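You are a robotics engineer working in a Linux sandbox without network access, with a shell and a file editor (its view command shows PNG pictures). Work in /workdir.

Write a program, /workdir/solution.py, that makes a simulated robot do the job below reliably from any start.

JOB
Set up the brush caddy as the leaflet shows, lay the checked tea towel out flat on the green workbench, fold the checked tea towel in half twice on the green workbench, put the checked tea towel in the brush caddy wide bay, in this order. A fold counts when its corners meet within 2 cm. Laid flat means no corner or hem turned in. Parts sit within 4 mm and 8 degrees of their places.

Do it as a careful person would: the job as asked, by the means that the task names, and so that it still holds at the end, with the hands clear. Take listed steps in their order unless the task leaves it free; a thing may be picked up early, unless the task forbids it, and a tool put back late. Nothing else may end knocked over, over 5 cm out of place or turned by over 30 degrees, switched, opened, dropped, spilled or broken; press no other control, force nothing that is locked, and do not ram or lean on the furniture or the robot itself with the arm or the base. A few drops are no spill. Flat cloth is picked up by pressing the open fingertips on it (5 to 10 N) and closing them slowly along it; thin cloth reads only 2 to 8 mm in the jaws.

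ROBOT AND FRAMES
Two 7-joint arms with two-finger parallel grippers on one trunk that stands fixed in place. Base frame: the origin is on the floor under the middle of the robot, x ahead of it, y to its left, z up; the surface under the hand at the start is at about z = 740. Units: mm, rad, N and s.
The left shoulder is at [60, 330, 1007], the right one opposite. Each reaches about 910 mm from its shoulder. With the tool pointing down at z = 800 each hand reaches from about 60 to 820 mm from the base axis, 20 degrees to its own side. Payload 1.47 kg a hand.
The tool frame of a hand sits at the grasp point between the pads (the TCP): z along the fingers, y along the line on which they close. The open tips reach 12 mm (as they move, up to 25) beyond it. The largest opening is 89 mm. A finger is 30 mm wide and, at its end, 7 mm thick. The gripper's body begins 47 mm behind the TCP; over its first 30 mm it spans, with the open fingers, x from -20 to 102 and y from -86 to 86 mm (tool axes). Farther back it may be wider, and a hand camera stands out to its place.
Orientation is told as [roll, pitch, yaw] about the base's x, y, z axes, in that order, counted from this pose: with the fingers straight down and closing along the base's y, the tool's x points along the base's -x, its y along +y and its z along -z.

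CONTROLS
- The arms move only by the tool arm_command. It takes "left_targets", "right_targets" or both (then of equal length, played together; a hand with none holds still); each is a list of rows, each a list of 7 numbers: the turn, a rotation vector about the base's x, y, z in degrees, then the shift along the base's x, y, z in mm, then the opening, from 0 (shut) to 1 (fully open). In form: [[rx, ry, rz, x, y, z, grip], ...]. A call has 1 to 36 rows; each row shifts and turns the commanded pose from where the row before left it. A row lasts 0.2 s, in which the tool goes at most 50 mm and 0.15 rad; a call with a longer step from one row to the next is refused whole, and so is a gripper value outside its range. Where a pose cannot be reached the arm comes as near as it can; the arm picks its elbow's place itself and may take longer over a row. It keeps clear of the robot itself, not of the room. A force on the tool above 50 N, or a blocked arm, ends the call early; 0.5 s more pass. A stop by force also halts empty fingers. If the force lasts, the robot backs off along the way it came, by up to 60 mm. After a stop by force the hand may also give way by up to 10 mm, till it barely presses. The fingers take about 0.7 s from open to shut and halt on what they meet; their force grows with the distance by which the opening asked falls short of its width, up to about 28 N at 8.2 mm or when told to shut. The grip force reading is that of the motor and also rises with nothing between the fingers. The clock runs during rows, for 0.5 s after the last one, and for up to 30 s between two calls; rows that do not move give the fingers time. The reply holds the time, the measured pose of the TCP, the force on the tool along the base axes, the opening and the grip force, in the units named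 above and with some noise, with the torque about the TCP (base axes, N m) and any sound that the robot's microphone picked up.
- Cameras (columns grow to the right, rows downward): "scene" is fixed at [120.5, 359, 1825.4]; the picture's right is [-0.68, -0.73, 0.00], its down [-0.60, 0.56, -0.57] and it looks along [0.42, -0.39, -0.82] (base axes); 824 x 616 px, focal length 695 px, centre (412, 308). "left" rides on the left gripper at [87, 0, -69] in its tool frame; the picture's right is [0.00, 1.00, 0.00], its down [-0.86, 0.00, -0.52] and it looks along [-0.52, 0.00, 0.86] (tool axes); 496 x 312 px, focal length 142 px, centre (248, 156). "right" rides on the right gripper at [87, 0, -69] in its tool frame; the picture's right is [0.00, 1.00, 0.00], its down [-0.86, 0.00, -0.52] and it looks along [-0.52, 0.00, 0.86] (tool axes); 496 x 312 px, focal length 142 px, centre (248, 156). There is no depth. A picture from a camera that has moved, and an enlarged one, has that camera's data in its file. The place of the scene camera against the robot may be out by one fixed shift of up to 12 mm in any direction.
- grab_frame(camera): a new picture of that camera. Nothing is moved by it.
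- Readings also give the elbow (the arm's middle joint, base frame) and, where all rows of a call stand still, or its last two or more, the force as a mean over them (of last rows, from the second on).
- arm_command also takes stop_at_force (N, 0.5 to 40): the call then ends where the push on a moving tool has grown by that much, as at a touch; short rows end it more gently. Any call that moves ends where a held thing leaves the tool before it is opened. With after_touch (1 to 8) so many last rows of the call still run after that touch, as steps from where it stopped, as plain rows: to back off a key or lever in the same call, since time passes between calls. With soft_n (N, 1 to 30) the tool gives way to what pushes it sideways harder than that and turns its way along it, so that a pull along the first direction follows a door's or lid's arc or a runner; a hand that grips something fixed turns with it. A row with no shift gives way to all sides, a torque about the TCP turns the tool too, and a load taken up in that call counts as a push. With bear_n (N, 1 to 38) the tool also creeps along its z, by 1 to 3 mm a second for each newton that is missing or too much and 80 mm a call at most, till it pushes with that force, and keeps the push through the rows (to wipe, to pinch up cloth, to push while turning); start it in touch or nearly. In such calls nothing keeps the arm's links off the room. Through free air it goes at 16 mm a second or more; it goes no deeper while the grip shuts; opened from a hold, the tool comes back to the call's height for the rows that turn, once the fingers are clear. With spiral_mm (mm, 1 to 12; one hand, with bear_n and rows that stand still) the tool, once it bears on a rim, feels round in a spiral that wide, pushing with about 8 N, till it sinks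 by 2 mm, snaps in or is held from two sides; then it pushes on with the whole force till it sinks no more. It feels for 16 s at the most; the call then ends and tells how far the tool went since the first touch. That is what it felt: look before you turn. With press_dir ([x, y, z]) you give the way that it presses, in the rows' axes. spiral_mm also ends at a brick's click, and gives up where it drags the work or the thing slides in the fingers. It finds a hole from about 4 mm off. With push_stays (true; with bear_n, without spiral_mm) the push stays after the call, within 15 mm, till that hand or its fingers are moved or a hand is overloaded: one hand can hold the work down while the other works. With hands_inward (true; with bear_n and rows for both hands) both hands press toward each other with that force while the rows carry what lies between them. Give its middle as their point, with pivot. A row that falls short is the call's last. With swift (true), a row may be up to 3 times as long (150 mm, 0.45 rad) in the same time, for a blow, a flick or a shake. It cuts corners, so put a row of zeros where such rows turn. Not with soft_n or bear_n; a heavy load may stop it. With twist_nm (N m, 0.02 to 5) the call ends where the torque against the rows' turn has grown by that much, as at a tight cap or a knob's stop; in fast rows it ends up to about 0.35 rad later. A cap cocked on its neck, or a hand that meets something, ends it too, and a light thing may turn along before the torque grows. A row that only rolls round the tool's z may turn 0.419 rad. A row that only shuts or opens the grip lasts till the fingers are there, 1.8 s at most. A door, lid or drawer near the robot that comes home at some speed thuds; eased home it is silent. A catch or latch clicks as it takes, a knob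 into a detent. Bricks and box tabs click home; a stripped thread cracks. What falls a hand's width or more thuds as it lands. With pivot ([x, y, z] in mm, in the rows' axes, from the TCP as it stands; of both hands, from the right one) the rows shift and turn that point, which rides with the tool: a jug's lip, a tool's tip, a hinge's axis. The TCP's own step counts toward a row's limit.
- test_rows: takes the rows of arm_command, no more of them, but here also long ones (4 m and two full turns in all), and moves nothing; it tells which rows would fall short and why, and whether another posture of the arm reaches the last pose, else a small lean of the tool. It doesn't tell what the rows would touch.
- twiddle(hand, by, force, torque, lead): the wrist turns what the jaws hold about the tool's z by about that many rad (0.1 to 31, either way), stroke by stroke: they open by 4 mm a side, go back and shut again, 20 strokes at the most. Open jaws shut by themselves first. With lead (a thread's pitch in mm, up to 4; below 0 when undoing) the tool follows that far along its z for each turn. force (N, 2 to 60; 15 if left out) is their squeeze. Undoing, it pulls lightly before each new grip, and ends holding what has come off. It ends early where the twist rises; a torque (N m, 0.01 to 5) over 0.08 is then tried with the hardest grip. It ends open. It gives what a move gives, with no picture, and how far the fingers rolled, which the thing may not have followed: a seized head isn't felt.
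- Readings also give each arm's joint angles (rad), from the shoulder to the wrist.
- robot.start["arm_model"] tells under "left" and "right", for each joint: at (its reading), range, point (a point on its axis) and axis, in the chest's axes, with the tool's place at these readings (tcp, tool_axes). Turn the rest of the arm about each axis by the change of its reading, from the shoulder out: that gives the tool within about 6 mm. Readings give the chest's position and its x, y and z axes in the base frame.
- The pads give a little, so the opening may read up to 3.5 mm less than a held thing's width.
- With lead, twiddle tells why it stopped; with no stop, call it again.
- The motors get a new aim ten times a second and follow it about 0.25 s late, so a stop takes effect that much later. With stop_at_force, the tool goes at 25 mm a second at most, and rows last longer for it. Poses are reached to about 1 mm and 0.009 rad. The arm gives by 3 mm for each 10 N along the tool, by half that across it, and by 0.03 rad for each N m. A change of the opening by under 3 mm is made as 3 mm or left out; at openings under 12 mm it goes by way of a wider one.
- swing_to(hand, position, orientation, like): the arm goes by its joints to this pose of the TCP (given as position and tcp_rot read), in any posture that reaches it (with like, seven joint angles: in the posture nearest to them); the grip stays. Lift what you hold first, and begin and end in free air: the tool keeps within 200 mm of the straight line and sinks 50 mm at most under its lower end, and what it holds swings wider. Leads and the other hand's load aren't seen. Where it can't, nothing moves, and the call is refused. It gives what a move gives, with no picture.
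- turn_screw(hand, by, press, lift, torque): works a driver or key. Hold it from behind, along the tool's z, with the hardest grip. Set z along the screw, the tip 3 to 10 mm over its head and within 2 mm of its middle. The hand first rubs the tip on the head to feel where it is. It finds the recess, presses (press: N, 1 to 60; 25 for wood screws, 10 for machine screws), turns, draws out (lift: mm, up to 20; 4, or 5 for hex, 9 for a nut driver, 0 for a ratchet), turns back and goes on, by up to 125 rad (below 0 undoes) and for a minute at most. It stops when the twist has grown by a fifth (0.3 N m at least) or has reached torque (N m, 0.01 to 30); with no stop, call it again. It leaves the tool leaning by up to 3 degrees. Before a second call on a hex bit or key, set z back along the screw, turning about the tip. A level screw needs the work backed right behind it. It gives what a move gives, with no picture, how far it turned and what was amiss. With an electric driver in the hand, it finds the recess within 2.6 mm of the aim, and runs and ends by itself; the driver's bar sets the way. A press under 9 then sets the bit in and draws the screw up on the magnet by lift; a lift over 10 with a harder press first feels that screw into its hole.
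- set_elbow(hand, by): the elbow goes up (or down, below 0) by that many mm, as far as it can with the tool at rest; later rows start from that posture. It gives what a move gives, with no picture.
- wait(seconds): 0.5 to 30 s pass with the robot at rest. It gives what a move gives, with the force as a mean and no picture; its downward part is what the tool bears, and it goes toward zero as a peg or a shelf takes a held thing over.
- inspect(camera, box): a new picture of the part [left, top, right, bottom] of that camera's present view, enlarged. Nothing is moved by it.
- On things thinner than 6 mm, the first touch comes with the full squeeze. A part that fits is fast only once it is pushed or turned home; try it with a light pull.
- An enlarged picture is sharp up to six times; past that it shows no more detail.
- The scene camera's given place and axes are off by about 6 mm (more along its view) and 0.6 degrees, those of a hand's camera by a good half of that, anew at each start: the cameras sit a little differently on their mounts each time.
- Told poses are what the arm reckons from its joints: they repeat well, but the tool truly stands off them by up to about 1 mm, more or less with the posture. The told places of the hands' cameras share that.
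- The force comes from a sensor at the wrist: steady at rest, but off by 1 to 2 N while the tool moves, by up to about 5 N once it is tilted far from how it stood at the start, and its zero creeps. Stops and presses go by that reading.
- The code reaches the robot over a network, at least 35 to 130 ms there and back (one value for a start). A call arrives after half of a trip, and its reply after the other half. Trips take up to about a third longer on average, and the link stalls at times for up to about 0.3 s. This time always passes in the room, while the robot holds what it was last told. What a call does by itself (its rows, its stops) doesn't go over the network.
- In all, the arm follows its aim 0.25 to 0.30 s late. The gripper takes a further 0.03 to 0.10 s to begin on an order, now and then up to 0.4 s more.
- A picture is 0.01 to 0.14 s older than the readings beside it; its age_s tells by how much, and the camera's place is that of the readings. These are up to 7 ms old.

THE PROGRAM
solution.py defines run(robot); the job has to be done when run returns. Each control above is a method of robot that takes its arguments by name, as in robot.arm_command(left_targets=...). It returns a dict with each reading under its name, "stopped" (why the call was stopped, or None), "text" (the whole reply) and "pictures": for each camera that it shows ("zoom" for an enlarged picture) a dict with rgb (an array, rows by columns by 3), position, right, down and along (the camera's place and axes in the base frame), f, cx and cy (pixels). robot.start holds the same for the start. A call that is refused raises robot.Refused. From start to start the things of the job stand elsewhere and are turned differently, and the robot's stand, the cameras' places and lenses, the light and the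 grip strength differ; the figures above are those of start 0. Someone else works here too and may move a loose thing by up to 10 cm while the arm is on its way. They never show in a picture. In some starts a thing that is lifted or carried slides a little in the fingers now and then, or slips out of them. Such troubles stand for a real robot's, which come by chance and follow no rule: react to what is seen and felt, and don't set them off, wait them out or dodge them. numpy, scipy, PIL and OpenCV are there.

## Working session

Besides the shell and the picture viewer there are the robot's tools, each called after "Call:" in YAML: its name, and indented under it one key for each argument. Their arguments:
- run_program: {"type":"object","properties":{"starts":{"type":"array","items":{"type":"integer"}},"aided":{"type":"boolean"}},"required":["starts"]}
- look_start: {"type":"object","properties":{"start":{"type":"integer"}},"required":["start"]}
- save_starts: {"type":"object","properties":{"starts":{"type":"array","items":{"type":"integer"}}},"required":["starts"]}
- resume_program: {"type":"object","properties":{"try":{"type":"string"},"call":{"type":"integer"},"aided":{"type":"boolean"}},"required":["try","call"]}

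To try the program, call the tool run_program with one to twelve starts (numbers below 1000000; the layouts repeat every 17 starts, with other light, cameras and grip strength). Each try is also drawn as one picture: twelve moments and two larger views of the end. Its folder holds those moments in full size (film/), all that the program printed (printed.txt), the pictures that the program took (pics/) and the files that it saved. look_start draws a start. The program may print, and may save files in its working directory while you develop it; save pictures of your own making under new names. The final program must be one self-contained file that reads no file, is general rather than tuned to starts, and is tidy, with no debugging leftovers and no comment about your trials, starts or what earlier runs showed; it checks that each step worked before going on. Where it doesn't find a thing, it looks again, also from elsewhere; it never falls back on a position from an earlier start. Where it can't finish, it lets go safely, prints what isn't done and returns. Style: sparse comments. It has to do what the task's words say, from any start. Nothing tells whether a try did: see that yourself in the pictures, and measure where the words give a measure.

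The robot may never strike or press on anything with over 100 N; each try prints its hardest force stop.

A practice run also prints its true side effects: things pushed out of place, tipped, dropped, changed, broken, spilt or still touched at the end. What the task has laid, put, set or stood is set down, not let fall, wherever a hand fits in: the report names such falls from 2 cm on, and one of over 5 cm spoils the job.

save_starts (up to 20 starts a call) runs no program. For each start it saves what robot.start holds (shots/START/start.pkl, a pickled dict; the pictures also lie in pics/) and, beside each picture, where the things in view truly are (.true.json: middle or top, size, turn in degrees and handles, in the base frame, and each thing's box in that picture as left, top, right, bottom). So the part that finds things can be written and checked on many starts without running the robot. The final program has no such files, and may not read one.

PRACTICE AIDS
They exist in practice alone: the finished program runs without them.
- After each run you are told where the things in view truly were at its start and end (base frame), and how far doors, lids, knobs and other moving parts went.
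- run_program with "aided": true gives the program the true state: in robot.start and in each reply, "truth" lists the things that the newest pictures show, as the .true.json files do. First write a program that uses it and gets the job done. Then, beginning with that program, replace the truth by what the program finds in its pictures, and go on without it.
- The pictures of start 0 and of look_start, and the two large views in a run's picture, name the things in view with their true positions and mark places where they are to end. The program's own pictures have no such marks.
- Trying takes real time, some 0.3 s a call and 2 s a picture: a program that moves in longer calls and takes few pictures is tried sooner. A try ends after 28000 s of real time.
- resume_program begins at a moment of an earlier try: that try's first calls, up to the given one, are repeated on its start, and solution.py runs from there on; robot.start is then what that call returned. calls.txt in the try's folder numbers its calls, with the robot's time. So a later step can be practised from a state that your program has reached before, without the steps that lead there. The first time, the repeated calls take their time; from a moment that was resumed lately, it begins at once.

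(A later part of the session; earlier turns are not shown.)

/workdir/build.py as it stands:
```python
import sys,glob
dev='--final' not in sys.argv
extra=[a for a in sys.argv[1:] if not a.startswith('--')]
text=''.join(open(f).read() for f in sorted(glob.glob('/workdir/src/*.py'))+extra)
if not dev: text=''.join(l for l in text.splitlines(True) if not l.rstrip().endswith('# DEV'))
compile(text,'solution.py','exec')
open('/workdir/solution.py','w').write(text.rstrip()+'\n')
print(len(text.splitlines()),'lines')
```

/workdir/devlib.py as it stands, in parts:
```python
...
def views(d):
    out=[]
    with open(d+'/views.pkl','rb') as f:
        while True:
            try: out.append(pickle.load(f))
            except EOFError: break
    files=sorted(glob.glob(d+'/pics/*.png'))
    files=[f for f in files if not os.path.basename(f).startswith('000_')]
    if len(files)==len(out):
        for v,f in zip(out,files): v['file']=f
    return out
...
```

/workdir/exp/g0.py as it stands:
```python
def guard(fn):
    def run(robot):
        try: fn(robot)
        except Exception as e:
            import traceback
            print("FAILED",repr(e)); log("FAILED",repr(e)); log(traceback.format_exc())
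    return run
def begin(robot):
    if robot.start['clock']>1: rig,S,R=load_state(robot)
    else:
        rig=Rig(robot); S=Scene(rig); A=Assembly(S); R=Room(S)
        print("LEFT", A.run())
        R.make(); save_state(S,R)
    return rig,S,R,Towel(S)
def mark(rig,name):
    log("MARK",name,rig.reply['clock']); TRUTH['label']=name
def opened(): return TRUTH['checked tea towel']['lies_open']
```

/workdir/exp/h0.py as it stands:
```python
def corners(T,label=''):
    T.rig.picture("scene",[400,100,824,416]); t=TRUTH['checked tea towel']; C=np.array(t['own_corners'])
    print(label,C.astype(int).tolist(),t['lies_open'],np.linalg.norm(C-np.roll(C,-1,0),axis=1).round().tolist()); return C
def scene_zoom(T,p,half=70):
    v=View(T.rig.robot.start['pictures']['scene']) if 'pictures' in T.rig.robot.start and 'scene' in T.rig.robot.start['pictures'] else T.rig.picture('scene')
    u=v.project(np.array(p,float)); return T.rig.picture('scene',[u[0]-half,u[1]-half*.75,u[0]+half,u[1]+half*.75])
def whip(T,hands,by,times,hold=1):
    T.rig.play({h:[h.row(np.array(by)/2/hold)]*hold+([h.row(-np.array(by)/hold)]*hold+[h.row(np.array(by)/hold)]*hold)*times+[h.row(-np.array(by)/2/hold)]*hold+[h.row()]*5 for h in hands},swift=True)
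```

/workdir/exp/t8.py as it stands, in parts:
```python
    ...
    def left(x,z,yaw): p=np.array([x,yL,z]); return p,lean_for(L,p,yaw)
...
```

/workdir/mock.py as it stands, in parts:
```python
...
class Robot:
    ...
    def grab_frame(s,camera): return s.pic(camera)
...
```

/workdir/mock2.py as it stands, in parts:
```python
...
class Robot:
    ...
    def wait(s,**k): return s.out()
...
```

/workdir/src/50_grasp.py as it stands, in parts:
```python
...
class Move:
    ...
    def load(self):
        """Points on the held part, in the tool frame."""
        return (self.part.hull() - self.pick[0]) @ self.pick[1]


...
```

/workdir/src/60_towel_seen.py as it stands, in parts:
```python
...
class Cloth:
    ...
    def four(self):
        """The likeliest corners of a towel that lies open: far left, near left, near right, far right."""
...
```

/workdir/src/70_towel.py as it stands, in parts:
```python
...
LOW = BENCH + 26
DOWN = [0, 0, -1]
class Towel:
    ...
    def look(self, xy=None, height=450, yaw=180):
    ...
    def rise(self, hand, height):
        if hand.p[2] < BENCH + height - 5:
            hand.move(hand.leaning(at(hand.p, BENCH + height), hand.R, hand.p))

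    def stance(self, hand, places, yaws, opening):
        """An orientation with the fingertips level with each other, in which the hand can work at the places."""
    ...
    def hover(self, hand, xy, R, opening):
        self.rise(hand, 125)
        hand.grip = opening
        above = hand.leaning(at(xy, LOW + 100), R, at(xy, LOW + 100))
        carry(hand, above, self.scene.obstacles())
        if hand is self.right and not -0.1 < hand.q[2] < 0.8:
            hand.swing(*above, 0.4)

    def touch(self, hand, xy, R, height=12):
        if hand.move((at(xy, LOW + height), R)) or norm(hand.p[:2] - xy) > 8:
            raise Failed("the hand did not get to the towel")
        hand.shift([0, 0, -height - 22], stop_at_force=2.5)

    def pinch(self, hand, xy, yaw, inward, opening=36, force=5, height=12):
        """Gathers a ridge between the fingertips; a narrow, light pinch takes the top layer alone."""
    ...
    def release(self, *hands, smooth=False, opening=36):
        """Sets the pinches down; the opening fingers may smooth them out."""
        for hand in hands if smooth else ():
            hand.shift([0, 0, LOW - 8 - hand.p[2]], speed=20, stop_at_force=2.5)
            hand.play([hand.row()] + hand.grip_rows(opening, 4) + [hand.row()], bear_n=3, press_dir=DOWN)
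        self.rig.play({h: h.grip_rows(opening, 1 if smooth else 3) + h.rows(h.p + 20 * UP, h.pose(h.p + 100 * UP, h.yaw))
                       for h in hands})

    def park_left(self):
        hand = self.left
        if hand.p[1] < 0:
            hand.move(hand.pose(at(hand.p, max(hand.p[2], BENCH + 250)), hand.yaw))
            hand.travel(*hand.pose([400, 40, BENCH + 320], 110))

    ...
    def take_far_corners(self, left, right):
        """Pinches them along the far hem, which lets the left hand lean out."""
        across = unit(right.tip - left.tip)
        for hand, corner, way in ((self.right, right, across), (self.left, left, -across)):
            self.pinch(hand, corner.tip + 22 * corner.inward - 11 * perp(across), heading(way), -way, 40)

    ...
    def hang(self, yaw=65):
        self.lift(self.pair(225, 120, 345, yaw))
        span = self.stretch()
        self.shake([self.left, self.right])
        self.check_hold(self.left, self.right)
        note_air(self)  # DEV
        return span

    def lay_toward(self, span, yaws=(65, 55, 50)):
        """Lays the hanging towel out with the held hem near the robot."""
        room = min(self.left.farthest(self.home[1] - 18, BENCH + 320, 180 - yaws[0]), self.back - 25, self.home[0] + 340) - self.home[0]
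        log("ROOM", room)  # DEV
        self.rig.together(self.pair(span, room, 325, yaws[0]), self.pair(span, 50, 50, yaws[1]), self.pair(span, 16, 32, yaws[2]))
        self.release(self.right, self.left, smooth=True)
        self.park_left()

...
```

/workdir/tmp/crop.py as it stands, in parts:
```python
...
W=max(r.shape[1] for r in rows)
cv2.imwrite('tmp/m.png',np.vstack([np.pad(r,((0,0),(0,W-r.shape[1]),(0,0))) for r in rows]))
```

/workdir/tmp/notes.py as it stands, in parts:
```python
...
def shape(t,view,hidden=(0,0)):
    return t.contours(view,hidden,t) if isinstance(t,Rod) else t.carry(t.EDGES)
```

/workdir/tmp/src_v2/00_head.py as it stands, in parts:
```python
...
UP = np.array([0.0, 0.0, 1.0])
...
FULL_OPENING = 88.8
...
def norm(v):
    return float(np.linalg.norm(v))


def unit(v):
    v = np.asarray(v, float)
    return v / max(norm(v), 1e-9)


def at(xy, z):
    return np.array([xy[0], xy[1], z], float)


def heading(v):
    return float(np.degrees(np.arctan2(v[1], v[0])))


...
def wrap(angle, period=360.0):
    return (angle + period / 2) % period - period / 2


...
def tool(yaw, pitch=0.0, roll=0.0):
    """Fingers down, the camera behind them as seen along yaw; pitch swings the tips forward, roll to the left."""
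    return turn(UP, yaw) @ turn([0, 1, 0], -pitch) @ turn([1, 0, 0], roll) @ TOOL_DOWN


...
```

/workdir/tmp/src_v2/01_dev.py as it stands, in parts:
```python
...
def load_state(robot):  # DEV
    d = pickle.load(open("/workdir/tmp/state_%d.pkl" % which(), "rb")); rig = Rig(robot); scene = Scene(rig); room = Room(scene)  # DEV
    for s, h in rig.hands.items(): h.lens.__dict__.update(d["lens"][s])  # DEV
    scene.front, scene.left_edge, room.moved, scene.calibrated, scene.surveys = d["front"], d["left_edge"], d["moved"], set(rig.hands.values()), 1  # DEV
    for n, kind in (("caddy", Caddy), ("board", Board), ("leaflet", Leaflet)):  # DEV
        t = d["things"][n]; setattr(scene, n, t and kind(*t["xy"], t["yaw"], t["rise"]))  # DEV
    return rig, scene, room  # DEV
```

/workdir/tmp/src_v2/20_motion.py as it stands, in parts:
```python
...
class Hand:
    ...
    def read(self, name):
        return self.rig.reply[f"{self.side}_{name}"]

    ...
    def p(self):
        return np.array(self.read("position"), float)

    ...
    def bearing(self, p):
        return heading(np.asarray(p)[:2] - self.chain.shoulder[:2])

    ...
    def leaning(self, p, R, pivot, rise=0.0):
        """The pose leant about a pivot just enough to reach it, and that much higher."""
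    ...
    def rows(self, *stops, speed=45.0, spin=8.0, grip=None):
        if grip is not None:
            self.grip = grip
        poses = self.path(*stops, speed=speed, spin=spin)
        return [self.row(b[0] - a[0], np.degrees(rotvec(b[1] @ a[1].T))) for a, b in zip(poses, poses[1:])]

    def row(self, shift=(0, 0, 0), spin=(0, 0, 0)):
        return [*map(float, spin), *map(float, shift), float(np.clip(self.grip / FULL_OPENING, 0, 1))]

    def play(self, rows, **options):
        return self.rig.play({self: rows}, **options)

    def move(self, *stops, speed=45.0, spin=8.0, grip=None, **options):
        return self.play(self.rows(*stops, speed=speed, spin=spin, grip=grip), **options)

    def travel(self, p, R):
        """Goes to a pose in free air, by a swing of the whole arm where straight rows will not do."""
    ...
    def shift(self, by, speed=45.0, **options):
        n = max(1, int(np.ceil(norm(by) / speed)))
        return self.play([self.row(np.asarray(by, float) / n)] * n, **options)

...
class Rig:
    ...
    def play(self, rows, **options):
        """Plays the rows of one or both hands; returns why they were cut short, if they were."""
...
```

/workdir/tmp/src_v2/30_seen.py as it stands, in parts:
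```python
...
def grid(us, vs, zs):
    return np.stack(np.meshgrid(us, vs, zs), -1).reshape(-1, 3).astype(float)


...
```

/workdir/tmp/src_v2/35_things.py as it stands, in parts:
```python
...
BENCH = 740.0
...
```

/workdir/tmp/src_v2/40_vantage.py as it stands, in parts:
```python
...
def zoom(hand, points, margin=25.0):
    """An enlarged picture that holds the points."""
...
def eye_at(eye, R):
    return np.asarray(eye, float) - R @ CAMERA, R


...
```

```bash
cd /workdir; cat > tmp/pics.py <<'E'
import sys,glob,cv2,numpy as np
"""pics.py dir pattern-indices(a-b or list) height cols"""
fs=[f for f in sorted(glob.glob('runs/'+sys.argv[1]+'/pics/*.png')) if '/000_' not in f]
idx=[]
for t in sys.argv[2].split(','):
    if ':' in t: idx+=list(range(len(fs)))[slice(*[int(x) if x else None for x in t.split(':')])]
    else: idx.append(int(t))
h=int(sys.argv[3]); cols=int(sys.argv[4]); ims=[]
for i in idx:
    im=cv2.imread(fs[i]); im=cv2.resize(im,(int(h*1.5),int(h*1.5*im.shape[0]/im.shape[1])),interpolation=cv2.INTER_AREA)[:int(h*1.13)]
    im=np.pad(im,((0,int(h*1.13)-im.shape[0]),(0,0),(0,0))); cv2.putText(im,str(i),(2,18),0,.7,(0,255,255),2); ims.append(im)
ims+=[ims[0]*0]*(-len(ims)%cols)
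cv2.imwrite('tmp/m.png',np.vstack([np.hstack(ims[k:k+cols]) for k in range(0,len(ims),cols)])); print(len(fs))
E
ls runs/052_start8/pics/*.png | tr '\n' ' ' | sed 's#runs/052_start8/pics/##g'; grep -A12 'AIR' runs/052_start8/log.txt | cut -c1-150 | tail -30; python3 tmp/pics.py 052_start8 "8::3" 300 3
```

```text
446_zoom.png 447_zoom.png 448_zoom.png 449_zoom.png 450_zoom.png 469_right.png 470_zoom.png 471_scene.png 472_zoom.png 475_zoom.png 476_scene.png 477_zoom.png 480_zoom.png 481_scene.png 482_zoom.png 485_zoom.png 486_scene.png 487_zoom.png 490_zoom.png 491_scene.png 492_zoom.png AIR [404.2, -265.3, 1083.8] [404.9, -523.0, 1085.1] 7.2 2.4
TOWEL [[408, -538, 1046], [416, -253, 1041], [410, -234, 790], [414, -505, 804]] 0.07 1074.0 [285.0, 252.0, 271.0, 244.0]
   . 662.1 rt919 l 15 [404.6, -265.0, 1084.3] y90 l27 j3 0.2 F [0.6, -0.2, -0.5] g 7.2 20.4 {'swift': True} 
   . 662.1 rt919 r 15 [405.2, -523.1, 1084.7] y-90 l0 j3 0.2 F [0.6, 0.5, 0.1] g 2.4 28.0 {'swift': True} 
   . 668.0 rt945 l 15 [404.2, -264.8, 1083.9] y90 l27 j3 0.2 F [0.3, -0.2, -0.3] g 7.2 20.3 {'swift': True} 
   . 668.0 rt945 r 15 [405.3, -522.4, 1084.4] y-90 l0 j3 0.2 F [0.4, 0.5, 0.2] g 2.4 28.3 {'swift': True} 
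   . 674.4 rt980 l 15 [404.7, -264.8, 1084.2] y90 l27 j3 0.2 F [0.8, -0.4, -0.6] g 3.1 8.7 {'swift': True} 
   . 674.4 rt980 r 15 [404.9, -522.8, 1084.4] y-90 l0 j3 0.2 F [0.5, 0.3, 0.0] g 2.4 27.8 {'swift': True} 
   . 682.5 rt1023 l 25 [405.2, -265.0, 1084.2] y90 l27 j3 0.1 F [0.2, 0.0, -0.2] g 3.1 9.3 {'swift': True} 
   . 682.5 rt1023 r 25 [405.0, -523.0, 1084.6] y-90 l0 j3 0.2 F [0.6, 0.5, 0.1] g 2.4 28.2 {'swift': True} 
21
```

View /workdir/tmp/m.png

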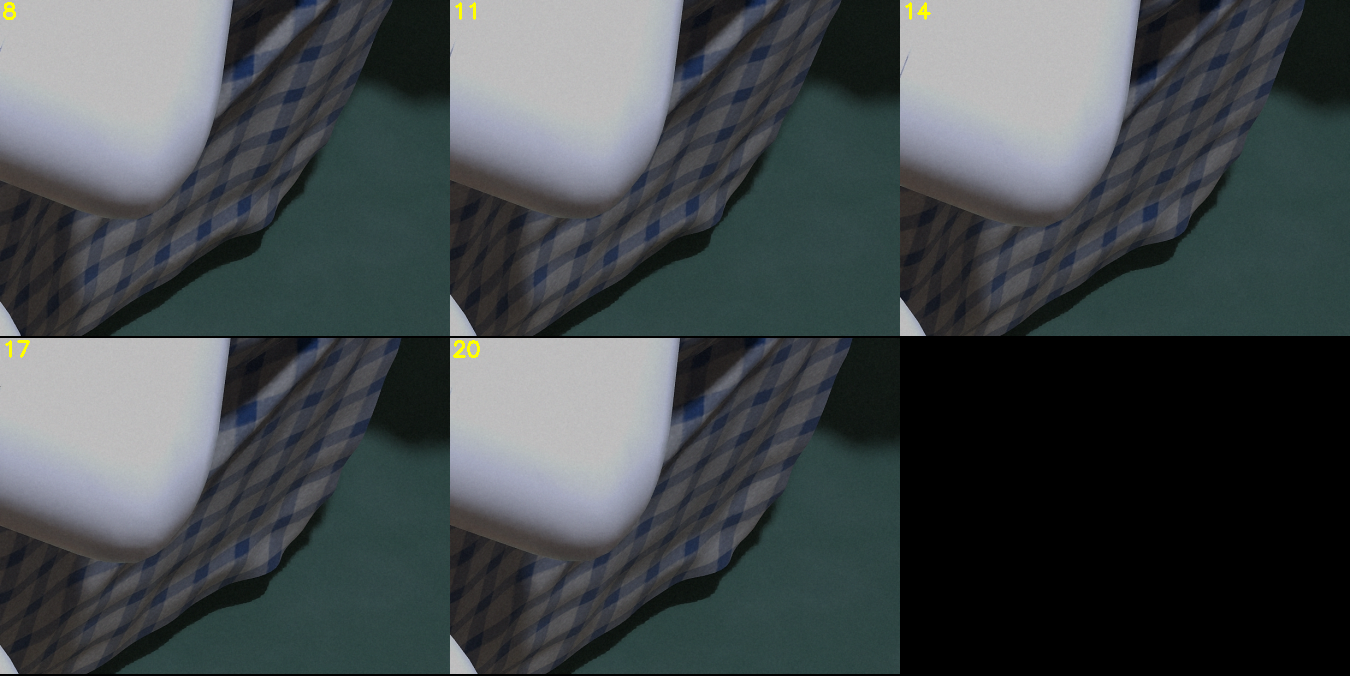

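```bash
cd /workdir; cat >> exp/h0.py <<'E'
def peek(T,xy,h=200):
    hand=T.right; T.rise(hand,125); hand.grip=FULL_OPENING; hand.travel(*hand.leaning(*eye_at(at(xy+[0,0],BENCH+h),tool(180,-13)),at(xy,BENCH+h)))
    zoom(hand,at(xy,BENCH)+grid([-40,40],[-50,50],0),5)
def sweep(T,tip,inward,start=60,by=80,force=4):
    hand=T.right; xy=tip+start*inward
    yaws=sorted((heading(inward)+s for s in (-90,90)),key=lambda yaw:abs(wrap(yaw-hand.bearing(xy)+180)))
    R=T.stance(hand,[xy,xy-by/2*inward],yaws,by); T.hover(hand,xy,R,0); T.touch(hand,xy,R,25)
    outward=-at(unit(R[:2,1]),0)*np.sign(R[:2,1]@inward); rows=[hand.row()]; n=int(by/8)
    for hand.grip in np.linspace(0,by,n+1)[1:]: rows.append(hand.row(by/n/2*outward))
    hand.play(rows+[hand.row()]*2,bear_n=force,press_dir=DOWN); hand.move(hand.p+60*UP)
def pat(T,xy,yaw,secs,force=8):
    hand=T.right; R=T.stance(hand,[xy],[yaw,yaw+180],0); T.hover(hand,xy,R,0); T.touch(hand,xy,R,30)
    hand.play([hand.row()]*3,bear_n=force,press_dir=DOWN,push_stays=True); T.rig.wait(secs); corners(T,'  pressed'); hand.move(hand.p+60*UP)
E
cat > exp/h1.py <<'E'
@guard
def run(robot):
    rig,S,R,T=begin(robot)
    cl=T.look(); F=cl.four(); corners(T,'flat')
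    T.take_far_corners(F[0],F[3]); span=T.hang(90); C=corners(T,'hang')
    T.lay_toward(span,(90,90,90)); cl=T.look(); C=corners(T,'flipped')
    F=cl.four(); c=min(F,key=lambda c:norm(c.tip-C[3,:2])); inward=unit(cl.centre-c.tip); peek(T,c.tip)
    sweep(T,c.tip,inward,45,80); C=corners(T,'swept'); peek(T,C[3,:2]); corners(T,'later')
    for secs in (0.5,8):
        pat(T,C[3,:2]+8*inward,heading(inward)+90,secs); C=corners(T,'patted %s'%secs); rig.wait(2); corners(T,' later')
    peek(T,C[3,:2]); T.look()
E
python3 build.py exp/g0.py exp/h0.py exp/h1.py
```

```text
2219 lines
```

Call:
resume_program:
  try: "049_start8"
  call: 396
  aided: true

```text
start 8: the program ran to its end; ended at 688 s after 42 calls; force stops 0; side effects: none; picture: runs/053_start8/film.png
truly, at the start (base frame, mm): brush caddy middle [382.0, -82.0, 760.0], turned -86.0 degrees; caddy handle middle [631.0, -110.0, 791.0], turned -90.0 degrees; red tube middle [543.0, 17.0, 783.0], turned -90.0 degrees; red stencil brush middle [597.0, -33.0, 811.0], turned -90.0 degrees; paste stick middle [589.0, -85.0, 787.0], turned 156.0 degrees; yellow tube middle [543.0, -33.0, 783.0], turned -90.0 degrees; yellow stencil brush middle [597.0, 67.0, 811.0], turned -90.0 degrees; paste stick middle [553.0, -138.0, 787.0], turned -90.0 degrees; blue tube middle [703.0, 74.0, 754.0], turned -96.0 degrees; blue stencil brush middle [597.0, 17.0, 811.0], turned -90.0 degrees; paste stick middle [567.0, -261.0, 781.0], turned 5.0 degrees; checked tea towel middle [468.0, -439.0, 761.0], its own corners [[432.0, -319.0, 741.0], [421.0, -436.0, 741.0], [453.0, -550.0, 741.0], [480.0, -382.0, 742.0]], 20% lying open; green workbench top [648.0, -298.0, 740.0], turned -90.0 degrees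; brush caddy wide bay top [379.0, -27.0, 748.0], turned -86.0 degrees; small yellow t-shirt middle [519.0, 437.0, 772.0], its own corners (two of the hem, then the upper outer ends) [[428.0, 407.0, 746.0], [515.0, 399.0, 742.0], [593.0, 366.0, 743.0], [487.0, 532.0, 741.0]], the middle of its top edge [608.0, 483.0, 747.0], 23% lying open; brush board middle [583.0, -58.0, 758.0], turned -90.0 degrees
truly, at the end (base frame, mm): brush caddy middle [380.0, 19.0, 760.0], turned -87.0 degrees; caddy handle middle [382.0, -28.0, 793.0], turned -177.0 degrees; red tube middle [444.0, -55.0, 785.0], turned 137.0 degrees; red stencil brush middle [440.0, -55.0, 827.0], turned -75.0 degrees; paste stick middle [326.0, -108.0, 789.0], turned 81.0 degrees; yellow tube middle [384.0, -57.0, 785.0], turned -14.0 degrees; yellow stencil brush middle [382.0, -53.0, 827.0], turned -120.0 degrees; paste stick middle [448.0, -102.0, 789.0], turned -165.0 degrees; blue tube middle [324.0, -60.0, 785.0], turned -145.0 degrees; blue stencil brush middle [321.0, -57.0, 827.0], turned -106.0 degrees; paste stick middle [386.0, -106.0, 789.0], turned -85.0 degrees; checked tea towel middle [416.0, -380.0, 742.0], its own corners [[321.0, -532.0, 743.0], [319.0, -243.0, 743.0], [561.0, -224.0, 744.0], [548.0, -498.0, 750.0]], 89% lying open; green workbench top [648.0, -298.0, 740.0], turned -90.0 degrees; brush caddy wide bay top [377.0, 73.0, 748.0], turned -87.0 degrees; brush board middle [583.0, -41.0, 758.0], turned -90.0 degrees; caddy leaflet middle [815.0, -318.0, 873.0], turned -78.0 degrees
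flat [[578, -568, 741], [599, -273, 741], [292, -243, 741], [292, -517, 741]] 0.98 [296.0, 308.0, 274.0, 291.0]
hang [[407, -537, 1046], [419, -252, 1044], [412, -231, 792], [414, -502, 804]] 0.07 [285.0, 253.0, 271.0, 245.0]
flipped [[321, -532, 743], [319, -243, 743], [561, -224, 744], [548, -498, 750]] 0.89 [289.0, 243.0, 274.0, 230.0]
FAILED KeyError('right')
```

```bash
cd /workdir; python3 - <<'E'
s=open('exp/g0.py').read()
s=s.replace("if robot.start['clock']>1: rig,S,R=load_state(robot)","if robot.start['clock']>1:\n        rig,S,R=load_state(robot); robot.start['pictures']={k:robot.grab_frame(camera=k)['pictures'][k] for k in ('left','right')}")
open('exp/g0.py','w').write(s)
E
python3 build.py exp/g0.py exp/h0.py exp/h1.py; tail -3 runs/053_start8/calls.txt; grep -c . runs/053_start8/calls.txt; grep -n 'inspect' runs/053_start8/calls.txt | tail -12
```

```text
2220 lines
436 684.6 s inspect
437 687.5 s arm_command
438 688.4 s set_elbow
438
382:382 597.5 s inspect
398:398 623.8 s inspect
399:399 623.9 s inspect
400:400 623.9 s inspect
401:401 624.0 s inspect
402:402 624.3 s inspect
421:421 662.3 s inspect
432:432 684.2 s inspect
433:433 684.3 s inspect
434:434 684.4 s inspect
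435:435 684.4 s inspect
436:436 684.6 s inspect
```

Call:
resume_program:
  try: "049_start8"
  call: 396
  aided: true

```text
start 8: the program ran to its end; ended at 737 s after 92 calls; force stops 0; side effects: none; picture: runs/054_start8/film.png
truly, at the start (base frame, mm): brush caddy middle [382.0, -82.0, 760.0], turned -86.0 degrees; caddy handle middle [631.0, -110.0, 791.0], turned -90.0 degrees; red tube middle [543.0, 17.0, 783.0], turned -90.0 degrees; red stencil brush middle [597.0, -33.0, 811.0], turned -90.0 degrees; paste stick middle [589.0, -85.0, 787.0], turned 156.0 degrees; yellow tube middle [543.0, -33.0, 783.0], turned -90.0 degrees; yellow stencil brush middle [597.0, 67.0, 811.0], turned -90.0 degrees; paste stick middle [553.0, -138.0, 787.0], turned -90.0 degrees; blue tube middle [703.0, 74.0, 754.0], turned -96.0 degrees; blue stencil brush middle [597.0, 17.0, 811.0], turned -90.0 degrees; paste stick middle [567.0, -261.0, 781.0], turned 5.0 degrees; checked tea towel middle [468.0, -439.0, 761.0], its own corners [[432.0, -319.0, 741.0], [421.0, -436.0, 741.0], [453.0, -550.0, 741.0], [480.0, -382.0, 742.0]], 20% lying open; green workbench top [648.0, -298.0, 740.0], turned -90.0 degrees; brush caddy wide bay top [379.0, -27.0, 748.0], turned -86.0 degrees; small yellow t-shirt middle [519.0, 437.0, 772.0], its own corners (two of the hem, then the upper outer ends) [[428.0, 407.0, 746.0], [515.0, 399.0, 742.0], [593.0, 366.0, 743.0], [487.0, 532.0, 741.0]], the middle of its top edge [608.0, 483.0, 747.0], 23% lying open; brush board middle [583.0, -58.0, 758.0], turned -90.0 degrees
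truly, at the end (base frame, mm): brush caddy middle [380.0, 19.0, 760.0], turned -87.0 degrees; caddy handle middle [382.0, -28.0, 793.0], turned -177.0 degrees; red tube middle [444.0, -55.0, 785.0], turned 137.0 degrees; red stencil brush middle [440.0, -55.0, 827.0], turned -75.0 degrees; paste stick middle [326.0, -108.0, 789.0], turned 81.0 degrees; yellow tube middle [384.0, -57.0, 785.0], turned -14.0 degrees; yellow stencil brush middle [382.0, -53.0, 827.0], turned -120.0 degrees; paste stick middle [448.0, -102.0, 789.0], turned -165.0 degrees; blue tube middle [324.0, -60.0, 785.0], turned -145.0 degrees; blue stencil brush middle [321.0, -57.0, 827.0], turned -106.0 degrees; paste stick middle [386.0, -106.0, 789.0], turned -85.0 degrees; checked tea towel middle [427.0, -394.0, 742.0], its own corners [[323.0, -546.0, 742.0], [323.0, -256.0, 748.0], [577.0, -241.0, 745.0], [569.0, -520.0, 756.0]], 91% lying open; green workbench top [648.0, -298.0, 740.0], turned -90.0 degrees; brush caddy wide bay top [377.0, 73.0, 748.0], turned -87.0 degrees; brush board middle [583.0, -41.0, 758.0], turned -90.0 degrees
flat [[578, -568, 741], [599, -273, 741], [292, -243, 741], [292, -517, 741]] 0.98 [296.0, 308.0, 274.0, 291.0]
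hang [[407, -538, 1047], [415, -254, 1042], [411, -233, 792], [415, -505, 805]] 0.07 [284.0, 251.0, 272.0, 244.0]
flipped [[321, -532, 742], [310, -243, 748], [561, -224, 745], [546, -497, 750]] 0.89 [289.0, 252.0, 273.0, 228.0]
swept [[323, -546, 742], [323, -256, 748], [577, -241, 745], [573, -525, 761]] 0.91 [290.0, 254.0, 284.0, 252.0]
later [[323, -546, 742], [323, -256, 748], [577, -241, 745], [573, -525, 761]] 0.91 [290.0, 254.0, 284.0, 252.0]
  pressed [[323, -546, 742], [323, -256, 748], [577, -241, 745], [573, -525, 749]] 0.91 [290.0, 254.0, 284.0, 251.0]
patted 0.5 [[323, -546, 742], [323, -256, 748], [577, -241, 745], [569, -521, 758]] 0.91 [290.0, 254.0, 280.0, 248.0]
 later [[323, -546, 742], [323, -256, 748], [577, -241, 745], [569, -521, 758]] 0.91 [290.0, 254.0, 280.0, 248.0]
  pressed [[323, -546, 742], [323, -256, 748], [577, -241, 745], [570, -522, 749]] 0.91 [290.0, 254.0, 281.0, 248.0]
patted 8 [[323, -546, 742], [323, -256, 748], [577, -241, 745], [569, -520, 756]] 0.91 [290.0, 254.0, 279.0, 248.0]
 later [[323, -546, 742], [323, -256, 748], [577, -241, 745], [569, -520, 756]] 0.91 [290.0, 254.0, 279.0, 248.0]
```

```bash
cd /workdir; ls runs/054_start8/pics/*.png | tr '\n' ' ' | sed 's#runs/054_start8/pics/##g'; python3 - <<'E'
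import cv2,glob,json,numpy as np
fs=[f for f in sorted(glob.glob('/workdir/runs/054_start8/pics/*zoom.png'))]
sel=[]
for f in fs:
    J=json.load(open(f[:-4]+'.json'))
    if J['position'][2]<1000: sel.append(f)
ims=[cv2.resize(cv2.imread(f),(640,403)) for f in sel]+[cv2.resize(cv2.imread(f'/workdir/runs/054_start8/top0{k}.png'),(460,403)) for k in (2,3)]
cv2.imwrite('/workdir/tmp/m.png',np.hstack(ims)); print(sel)
E
```

```text
446_left.png 447_right.png 449_zoom.png 450_zoom.png 451_zoom.png 452_zoom.png 453_zoom.png 472_right.png 473_zoom.png 484_zoom.png 485_zoom.png 486_zoom.png 487_zoom.png 488_zoom.png 491_zoom.png 501_zoom.png 504_zoom.png 505_zoom.png 514_zoom.png 516_zoom.png 518_zoom.png 527_zoom.png 529_zoom.png 531_zoom.png 534_zoom.png 537_zoom.png 538_zoom.png 539_zoom.png 540_zoom.png ['/workdir/runs/054_start8/pics/491_zoom.png', '/workdir/runs/054_start8/pics/504_zoom.png', '/workdir/runs/054_start8/pics/534_zoom.png']
```

View /workdir/tmp/m.png

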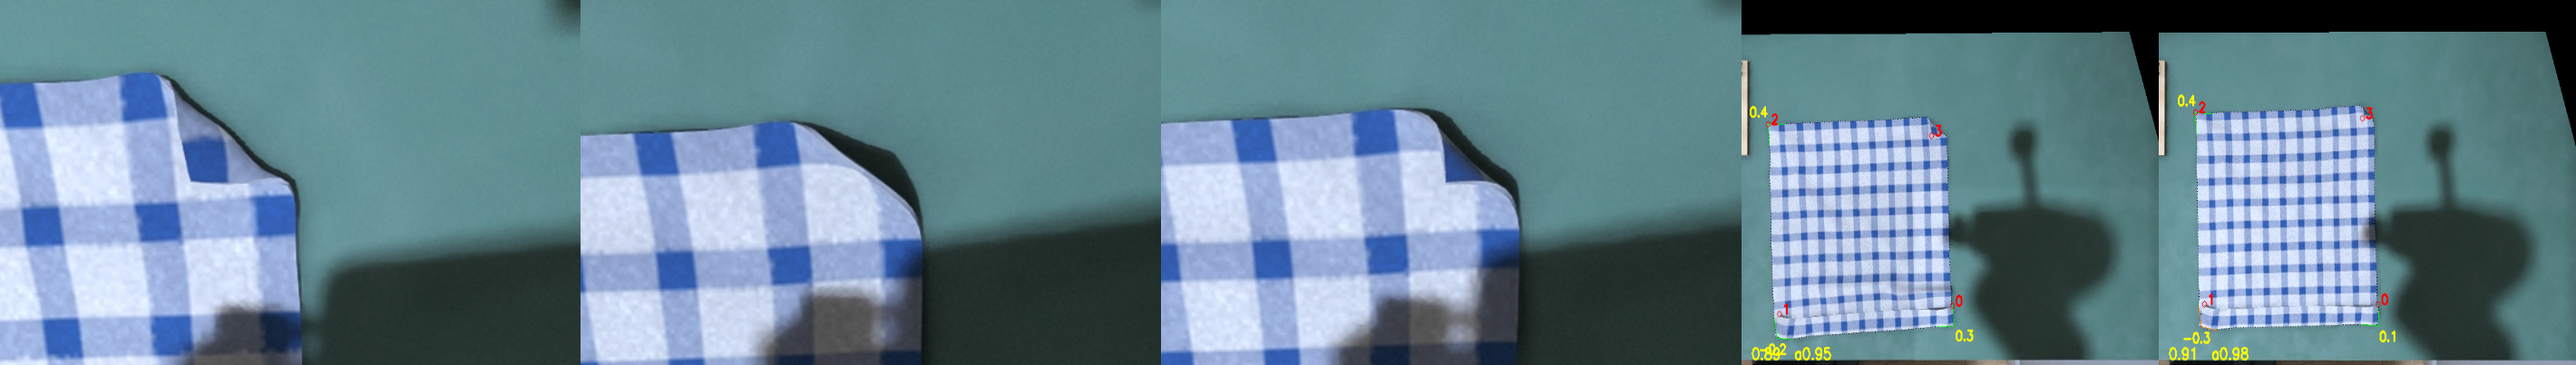

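```bash
cd /workdir; tail -1 runs/054_start8/calls.txt; cat >> exp/h0.py <<'E'
def sweep2(T,hinge,inward,start,end,secs,force=6):
    hand=T.right; xy=hinge+start*inward; by=start-end
    yaws=sorted((heading(inward)+s for s in (-90,90)),key=lambda yaw:abs(wrap(yaw-hand.bearing(xy)+180)))
    R=T.stance(hand,[xy,xy-by/2*inward],yaws,by); T.hover(hand,xy,R,0); T.touch(hand,xy,R,25)
    outward=-at(unit(R[:2,1]),0)*np.sign(R[:2,1]@inward); n=int(by/8); grips=np.linspace(0,by,n+1)[1:]
    for part in np.array_split(grips,3):
        rows=[]
        for hand.grip in part: rows.append(hand.row(by/n/2*outward))
        hand.play(rows+[hand.row()],bear_n=force,press_dir=DOWN,push_stays=True); corners(T,'  at %d z%.1f open %.0f'%(hand.grip,hand.p[2],hand.opening))
    T.rig.wait(secs); corners(T,'  held'); zoom(hand,at(hinge,BENCH)+grid([-40,40],[-50,50],0),5); hand.move(hand.p+60*UP)
E
cat > exp/h1.py <<'E'
@guard
def run(robot):
    rig,S,R,T=begin(robot)
    C=corners(T,'start'); inward=unit(C[1,:2]-C[3,:2]); hinge=C[3,:2]-13*inward
    sweep2(T,hinge,inward,40,-14,6); C=corners(T,'swept'); rig.wait(3); corners(T,'later'); peek(T,C[3,:2])
E
python3 build.py exp/g0.py exp/h0.py exp/h1.py
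```

```text
488 736.7 s inspect
2224 lines
```

Call:
resume_program:
  try: "054_start8"
  call: 488
  aided: true

```text
start 8: the program ran to its end; ended at 761 s after 23 calls; force stops 0; side effects: none; picture: runs/055_start8/film.png
truly, at the start (base frame, mm): brush caddy middle [382.0, -82.0, 760.0], turned -86.0 degrees; caddy handle middle [631.0, -110.0, 791.0], turned -90.0 degrees; red tube middle [543.0, 17.0, 783.0], turned -90.0 degrees; red stencil brush middle [597.0, -33.0, 811.0], turned -90.0 degrees; paste stick middle [589.0, -85.0, 787.0], turned 156.0 degrees; yellow tube middle [543.0, -33.0, 783.0], turned -90.0 degrees; yellow stencil brush middle [597.0, 67.0, 811.0], turned -90.0 degrees; paste stick middle [553.0, -138.0, 787.0], turned -90.0 degrees; blue tube middle [703.0, 74.0, 754.0], turned -96.0 degrees; blue stencil brush middle [597.0, 17.0, 811.0], turned -90.0 degrees; paste stick middle [567.0, -261.0, 781.0], turned 5.0 degrees; checked tea towel middle [468.0, -439.0, 761.0], its own corners [[432.0, -319.0, 741.0], [421.0, -436.0, 741.0], [453.0, -550.0, 741.0], [480.0, -382.0, 742.0]], 20% lying open; green workbench top [648.0, -298.0, 740.0], turned -90.0 degrees; brush caddy wide bay top [379.0, -27.0, 748.0], turned -86.0 degrees; small yellow t-shirt middle [519.0, 437.0, 772.0], its own corners (two of the hem, then the upper outer ends) [[428.0, 407.0, 746.0], [515.0, 399.0, 742.0], [593.0, 366.0, 743.0], [487.0, 532.0, 741.0]], the middle of its top edge [608.0, 483.0, 747.0], 23% lying open; brush board middle [583.0, -58.0, 758.0], turned -90.0 degrees
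truly, at the end (base frame, mm): brush caddy middle [380.0, 19.0, 760.0], turned -87.0 degrees; caddy handle middle [382.0, -28.0, 793.0], turned -177.0 degrees; red tube middle [444.0, -55.0, 785.0], turned 137.0 degrees; red stencil brush middle [440.0, -55.0, 827.0], turned -75.0 degrees; paste stick middle [326.0, -108.0, 789.0], turned 81.0 degrees; yellow tube middle [384.0, -57.0, 785.0], turned -14.0 degrees; yellow stencil brush middle [382.0, -53.0, 827.0], turned -120.0 degrees; paste stick middle [448.0, -102.0, 789.0], turned -165.0 degrees; blue tube middle [324.0, -60.0, 785.0], turned -145.0 degrees; blue stencil brush middle [321.0, -57.0, 827.0], turned -106.0 degrees; paste stick middle [386.0, -106.0, 789.0], turned -85.0 degrees; checked tea towel middle [450.0, -413.0, 742.0], its own corners [[342.0, -562.0, 742.0], [348.0, -273.0, 748.0], [603.0, -264.0, 744.0], [589.0, -543.0, 758.0]], 91% lying open; green workbench top [648.0, -298.0, 740.0], turned -90.0 degrees; brush caddy wide bay top [377.0, 73.0, 748.0], turned -87.0 degrees; caddy leaflet middle [815.0, -318.0, 873.0], turned -78.0 degrees; brush board middle [583.0, -41.0, 758.0], turned -90.0 degrees
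start [[323, -546, 742], [323, -256, 748], [577, -241, 745], [569, -520, 756]] 0.91 [290.0, 254.0, 279.0, 248.0]
  at 18 z766.8 open 18 [[329, -550, 742], [332, -262, 748], [588, -250, 744], [576, -529, 756]] 0.93 [288.0, 256.0, 280.0, 248.0]
  at 36 z765.9 open 36 [[337, -556, 742], [341, -267, 748], [597, -258, 744], [583, -538, 756]] 0.92 [289.0, 256.0, 281.0, 247.0]
  at 54 z763.8 open 54 [[342, -562, 742], [348, -273, 748], [603, -264, 744], [595, -552, 758]] 0.91 [289.0, 255.0, 288.0, 254.0]
  held [[342, -562, 742], [348, -273, 748], [603, -264, 744], [595, -552, 758]] 0.91 [289.0, 255.0, 288.0, 254.0]
swept [[342, -562, 742], [348, -273, 748], [603, -264, 744], [589, -543, 758]] 0.91 [289.0, 255.0, 280.0, 248.0]
later [[342, -562, 742], [348, -273, 748], [603, -264, 744], [589, -543, 758]] 0.91 [289.0, 255.0, 280.0, 248.0]
```

```bash
cd /workdir; cat >> exp/h0.py <<'E'
def watch(T,p):
    hand=T.left
    zoom(hand,np.array(p,float)+grid([-45,45],[-45,45],[-25,25]),5)
E
cat > exp/h1.py <<'E'
@guard
def run(robot):
    rig,S,R,T=begin(robot); hand=T.right
    C=corners(T,'start'); inward=unit(C[1,:2]-C[3,:2]); hinge=C[3,:2]-21*inward
    T.left.travel(*T.left.leaning(at([S.front-10,-330],BENCH+70),tool(-125,25),at([S.front-10,-330],BENCH+70)))
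    T.pinch(hand,hinge+38*inward,heading(-inward),inward); corners(T,'pinched'); watch(T,at(hinge,BENCH))
    e=np.array([S.front+17,-520])
    hand.move((at(e+[25,0],LOW+15),tool(180)),at(e,LOW+3),speed=15); corners(T,'edge'); watch(T,at(e-[25,0],BENCH))
    for k in range(3):
        hand.shift([15,0,0],speed=8); corners(T,'drag'); watch(T,at(e-[15,0],BENCH))
    hand.shift([20,0,0],speed=10); T.release(hand,smooth=True); C=corners(T,'released'); T.park_left(); peek(T,C[3,:2]); T.look()
E
python3 build.py exp/g0.py exp/h0.py exp/h1.py
```

```text
2233 lines
```

Call:
resume_program:
  try: "049_start8"
  call: 396
  aided: true

```text
start 8: the program ran to its end; ended at 676 s after 44 calls; force stops 0; side effects: none; picture: runs/056_start8/film.png
truly, at the start (base frame, mm): brush caddy middle [382.0, -82.0, 760.0], turned -86.0 degrees; caddy handle middle [631.0, -110.0, 791.0], turned -90.0 degrees; red tube middle [543.0, 17.0, 783.0], turned -90.0 degrees; red stencil brush middle [597.0, -33.0, 811.0], turned -90.0 degrees; paste stick middle [589.0, -85.0, 787.0], turned 156.0 degrees; yellow tube middle [543.0, -33.0, 783.0], turned -90.0 degrees; yellow stencil brush middle [597.0, 67.0, 811.0], turned -90.0 degrees; paste stick middle [553.0, -138.0, 787.0], turned -90.0 degrees; blue tube middle [703.0, 74.0, 754.0], turned -96.0 degrees; blue stencil brush middle [597.0, 17.0, 811.0], turned -90.0 degrees; paste stick middle [567.0, -261.0, 781.0], turned 5.0 degrees; checked tea towel middle [468.0, -439.0, 761.0], its own corners [[432.0, -319.0, 741.0], [421.0, -436.0, 741.0], [453.0, -550.0, 741.0], [480.0, -382.0, 742.0]], 20% lying open; green workbench top [648.0, -298.0, 740.0], turned -90.0 degrees; brush caddy wide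 bay top [379.0, -27.0, 748.0], turned -86.0 degrees; small yellow t-shirt middle [519.0, 437.0, 772.0], its own corners (two of the hem, then the upper outer ends) [[428.0, 407.0, 746.0], [515.0, 399.0, 742.0], [593.0, 366.0, 743.0], [487.0, 532.0, 741.0]], the middle of its top edge [608.0, 483.0, 747.0], 23% lying open; brush board middle [583.0, -58.0, 758.0], turned -90.0 degrees
truly, at the end (base frame, mm): brush caddy middle [380.0, 19.0, 760.0], turned -87.0 degrees; caddy handle middle [382.0, -28.0, 793.0], turned -177.0 degrees; red tube middle [444.0, -55.0, 785.0], turned 137.0 degrees; red stencil brush middle [440.0, -55.0, 827.0], turned -75.0 degrees; paste stick middle [326.0, -108.0, 789.0], turned 81.0 degrees; yellow tube middle [384.0, -57.0, 785.0], turned -14.0 degrees; yellow stencil brush middle [382.0, -53.0, 827.0], turned -120.0 degrees; paste stick middle [448.0, -102.0, 789.0], turned -165.0 degrees; blue tube middle [324.0, -60.0, 785.0], turned -145.0 degrees; blue stencil brush middle [321.0, -57.0, 827.0], turned -106.0 degrees; paste stick middle [386.0, -106.0, 789.0], turned -85.0 degrees; checked tea towel middle [401.0, -444.0, 746.0], its own corners [[501.0, -617.0, 741.0], [569.0, -327.0, 741.0], [253.0, -305.0, 741.0], [307.0, -532.0, 741.0]], 79% lying open; green workbench top [648.0, -298.0, 740.0], turned -90.0 degrees; brush caddy wide bay top [377.0, 73.0, 748.0], turned -87.0 degrees; brush board middle [583.0, -41.0, 758.0], turned -90.0 degrees
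start [[578, -568, 741], [599, -273, 741], [292, -243, 741], [292, -517, 741]] 0.98 [296.0, 308.0, 274.0, 291.0]
pinched [[550, -580, 741], [591, -285, 741], [274, -268, 741], [280, -521, 745]] 0.9 [298.0, 317.0, 253.0, 276.0]
edge [[500, -617, 741], [569, -327, 741], [257, -284, 741], [238, -518, 740]] 0.88 [298.0, 315.0, 235.0, 280.0]
drag [[500, -617, 741], [569, -327, 741], [255, -286, 741], [249, -516, 741]] 0.88 [298.0, 317.0, 230.0, 271.0]
drag [[500, -617, 741], [569, -327, 741], [254, -290, 741], [264, -516, 741]] 0.85 [298.0, 317.0, 226.0, 257.0]
drag [[501, -617, 741], [569, -327, 741], [254, -296, 741], [280, -517, 741]] 0.82 [298.0, 317.0, 223.0, 243.0]
released [[501, -617, 741], [569, -327, 741], [253, -305, 741], [307, -532, 741]] 0.79 [298.0, 317.0, 233.0, 212.0]
```

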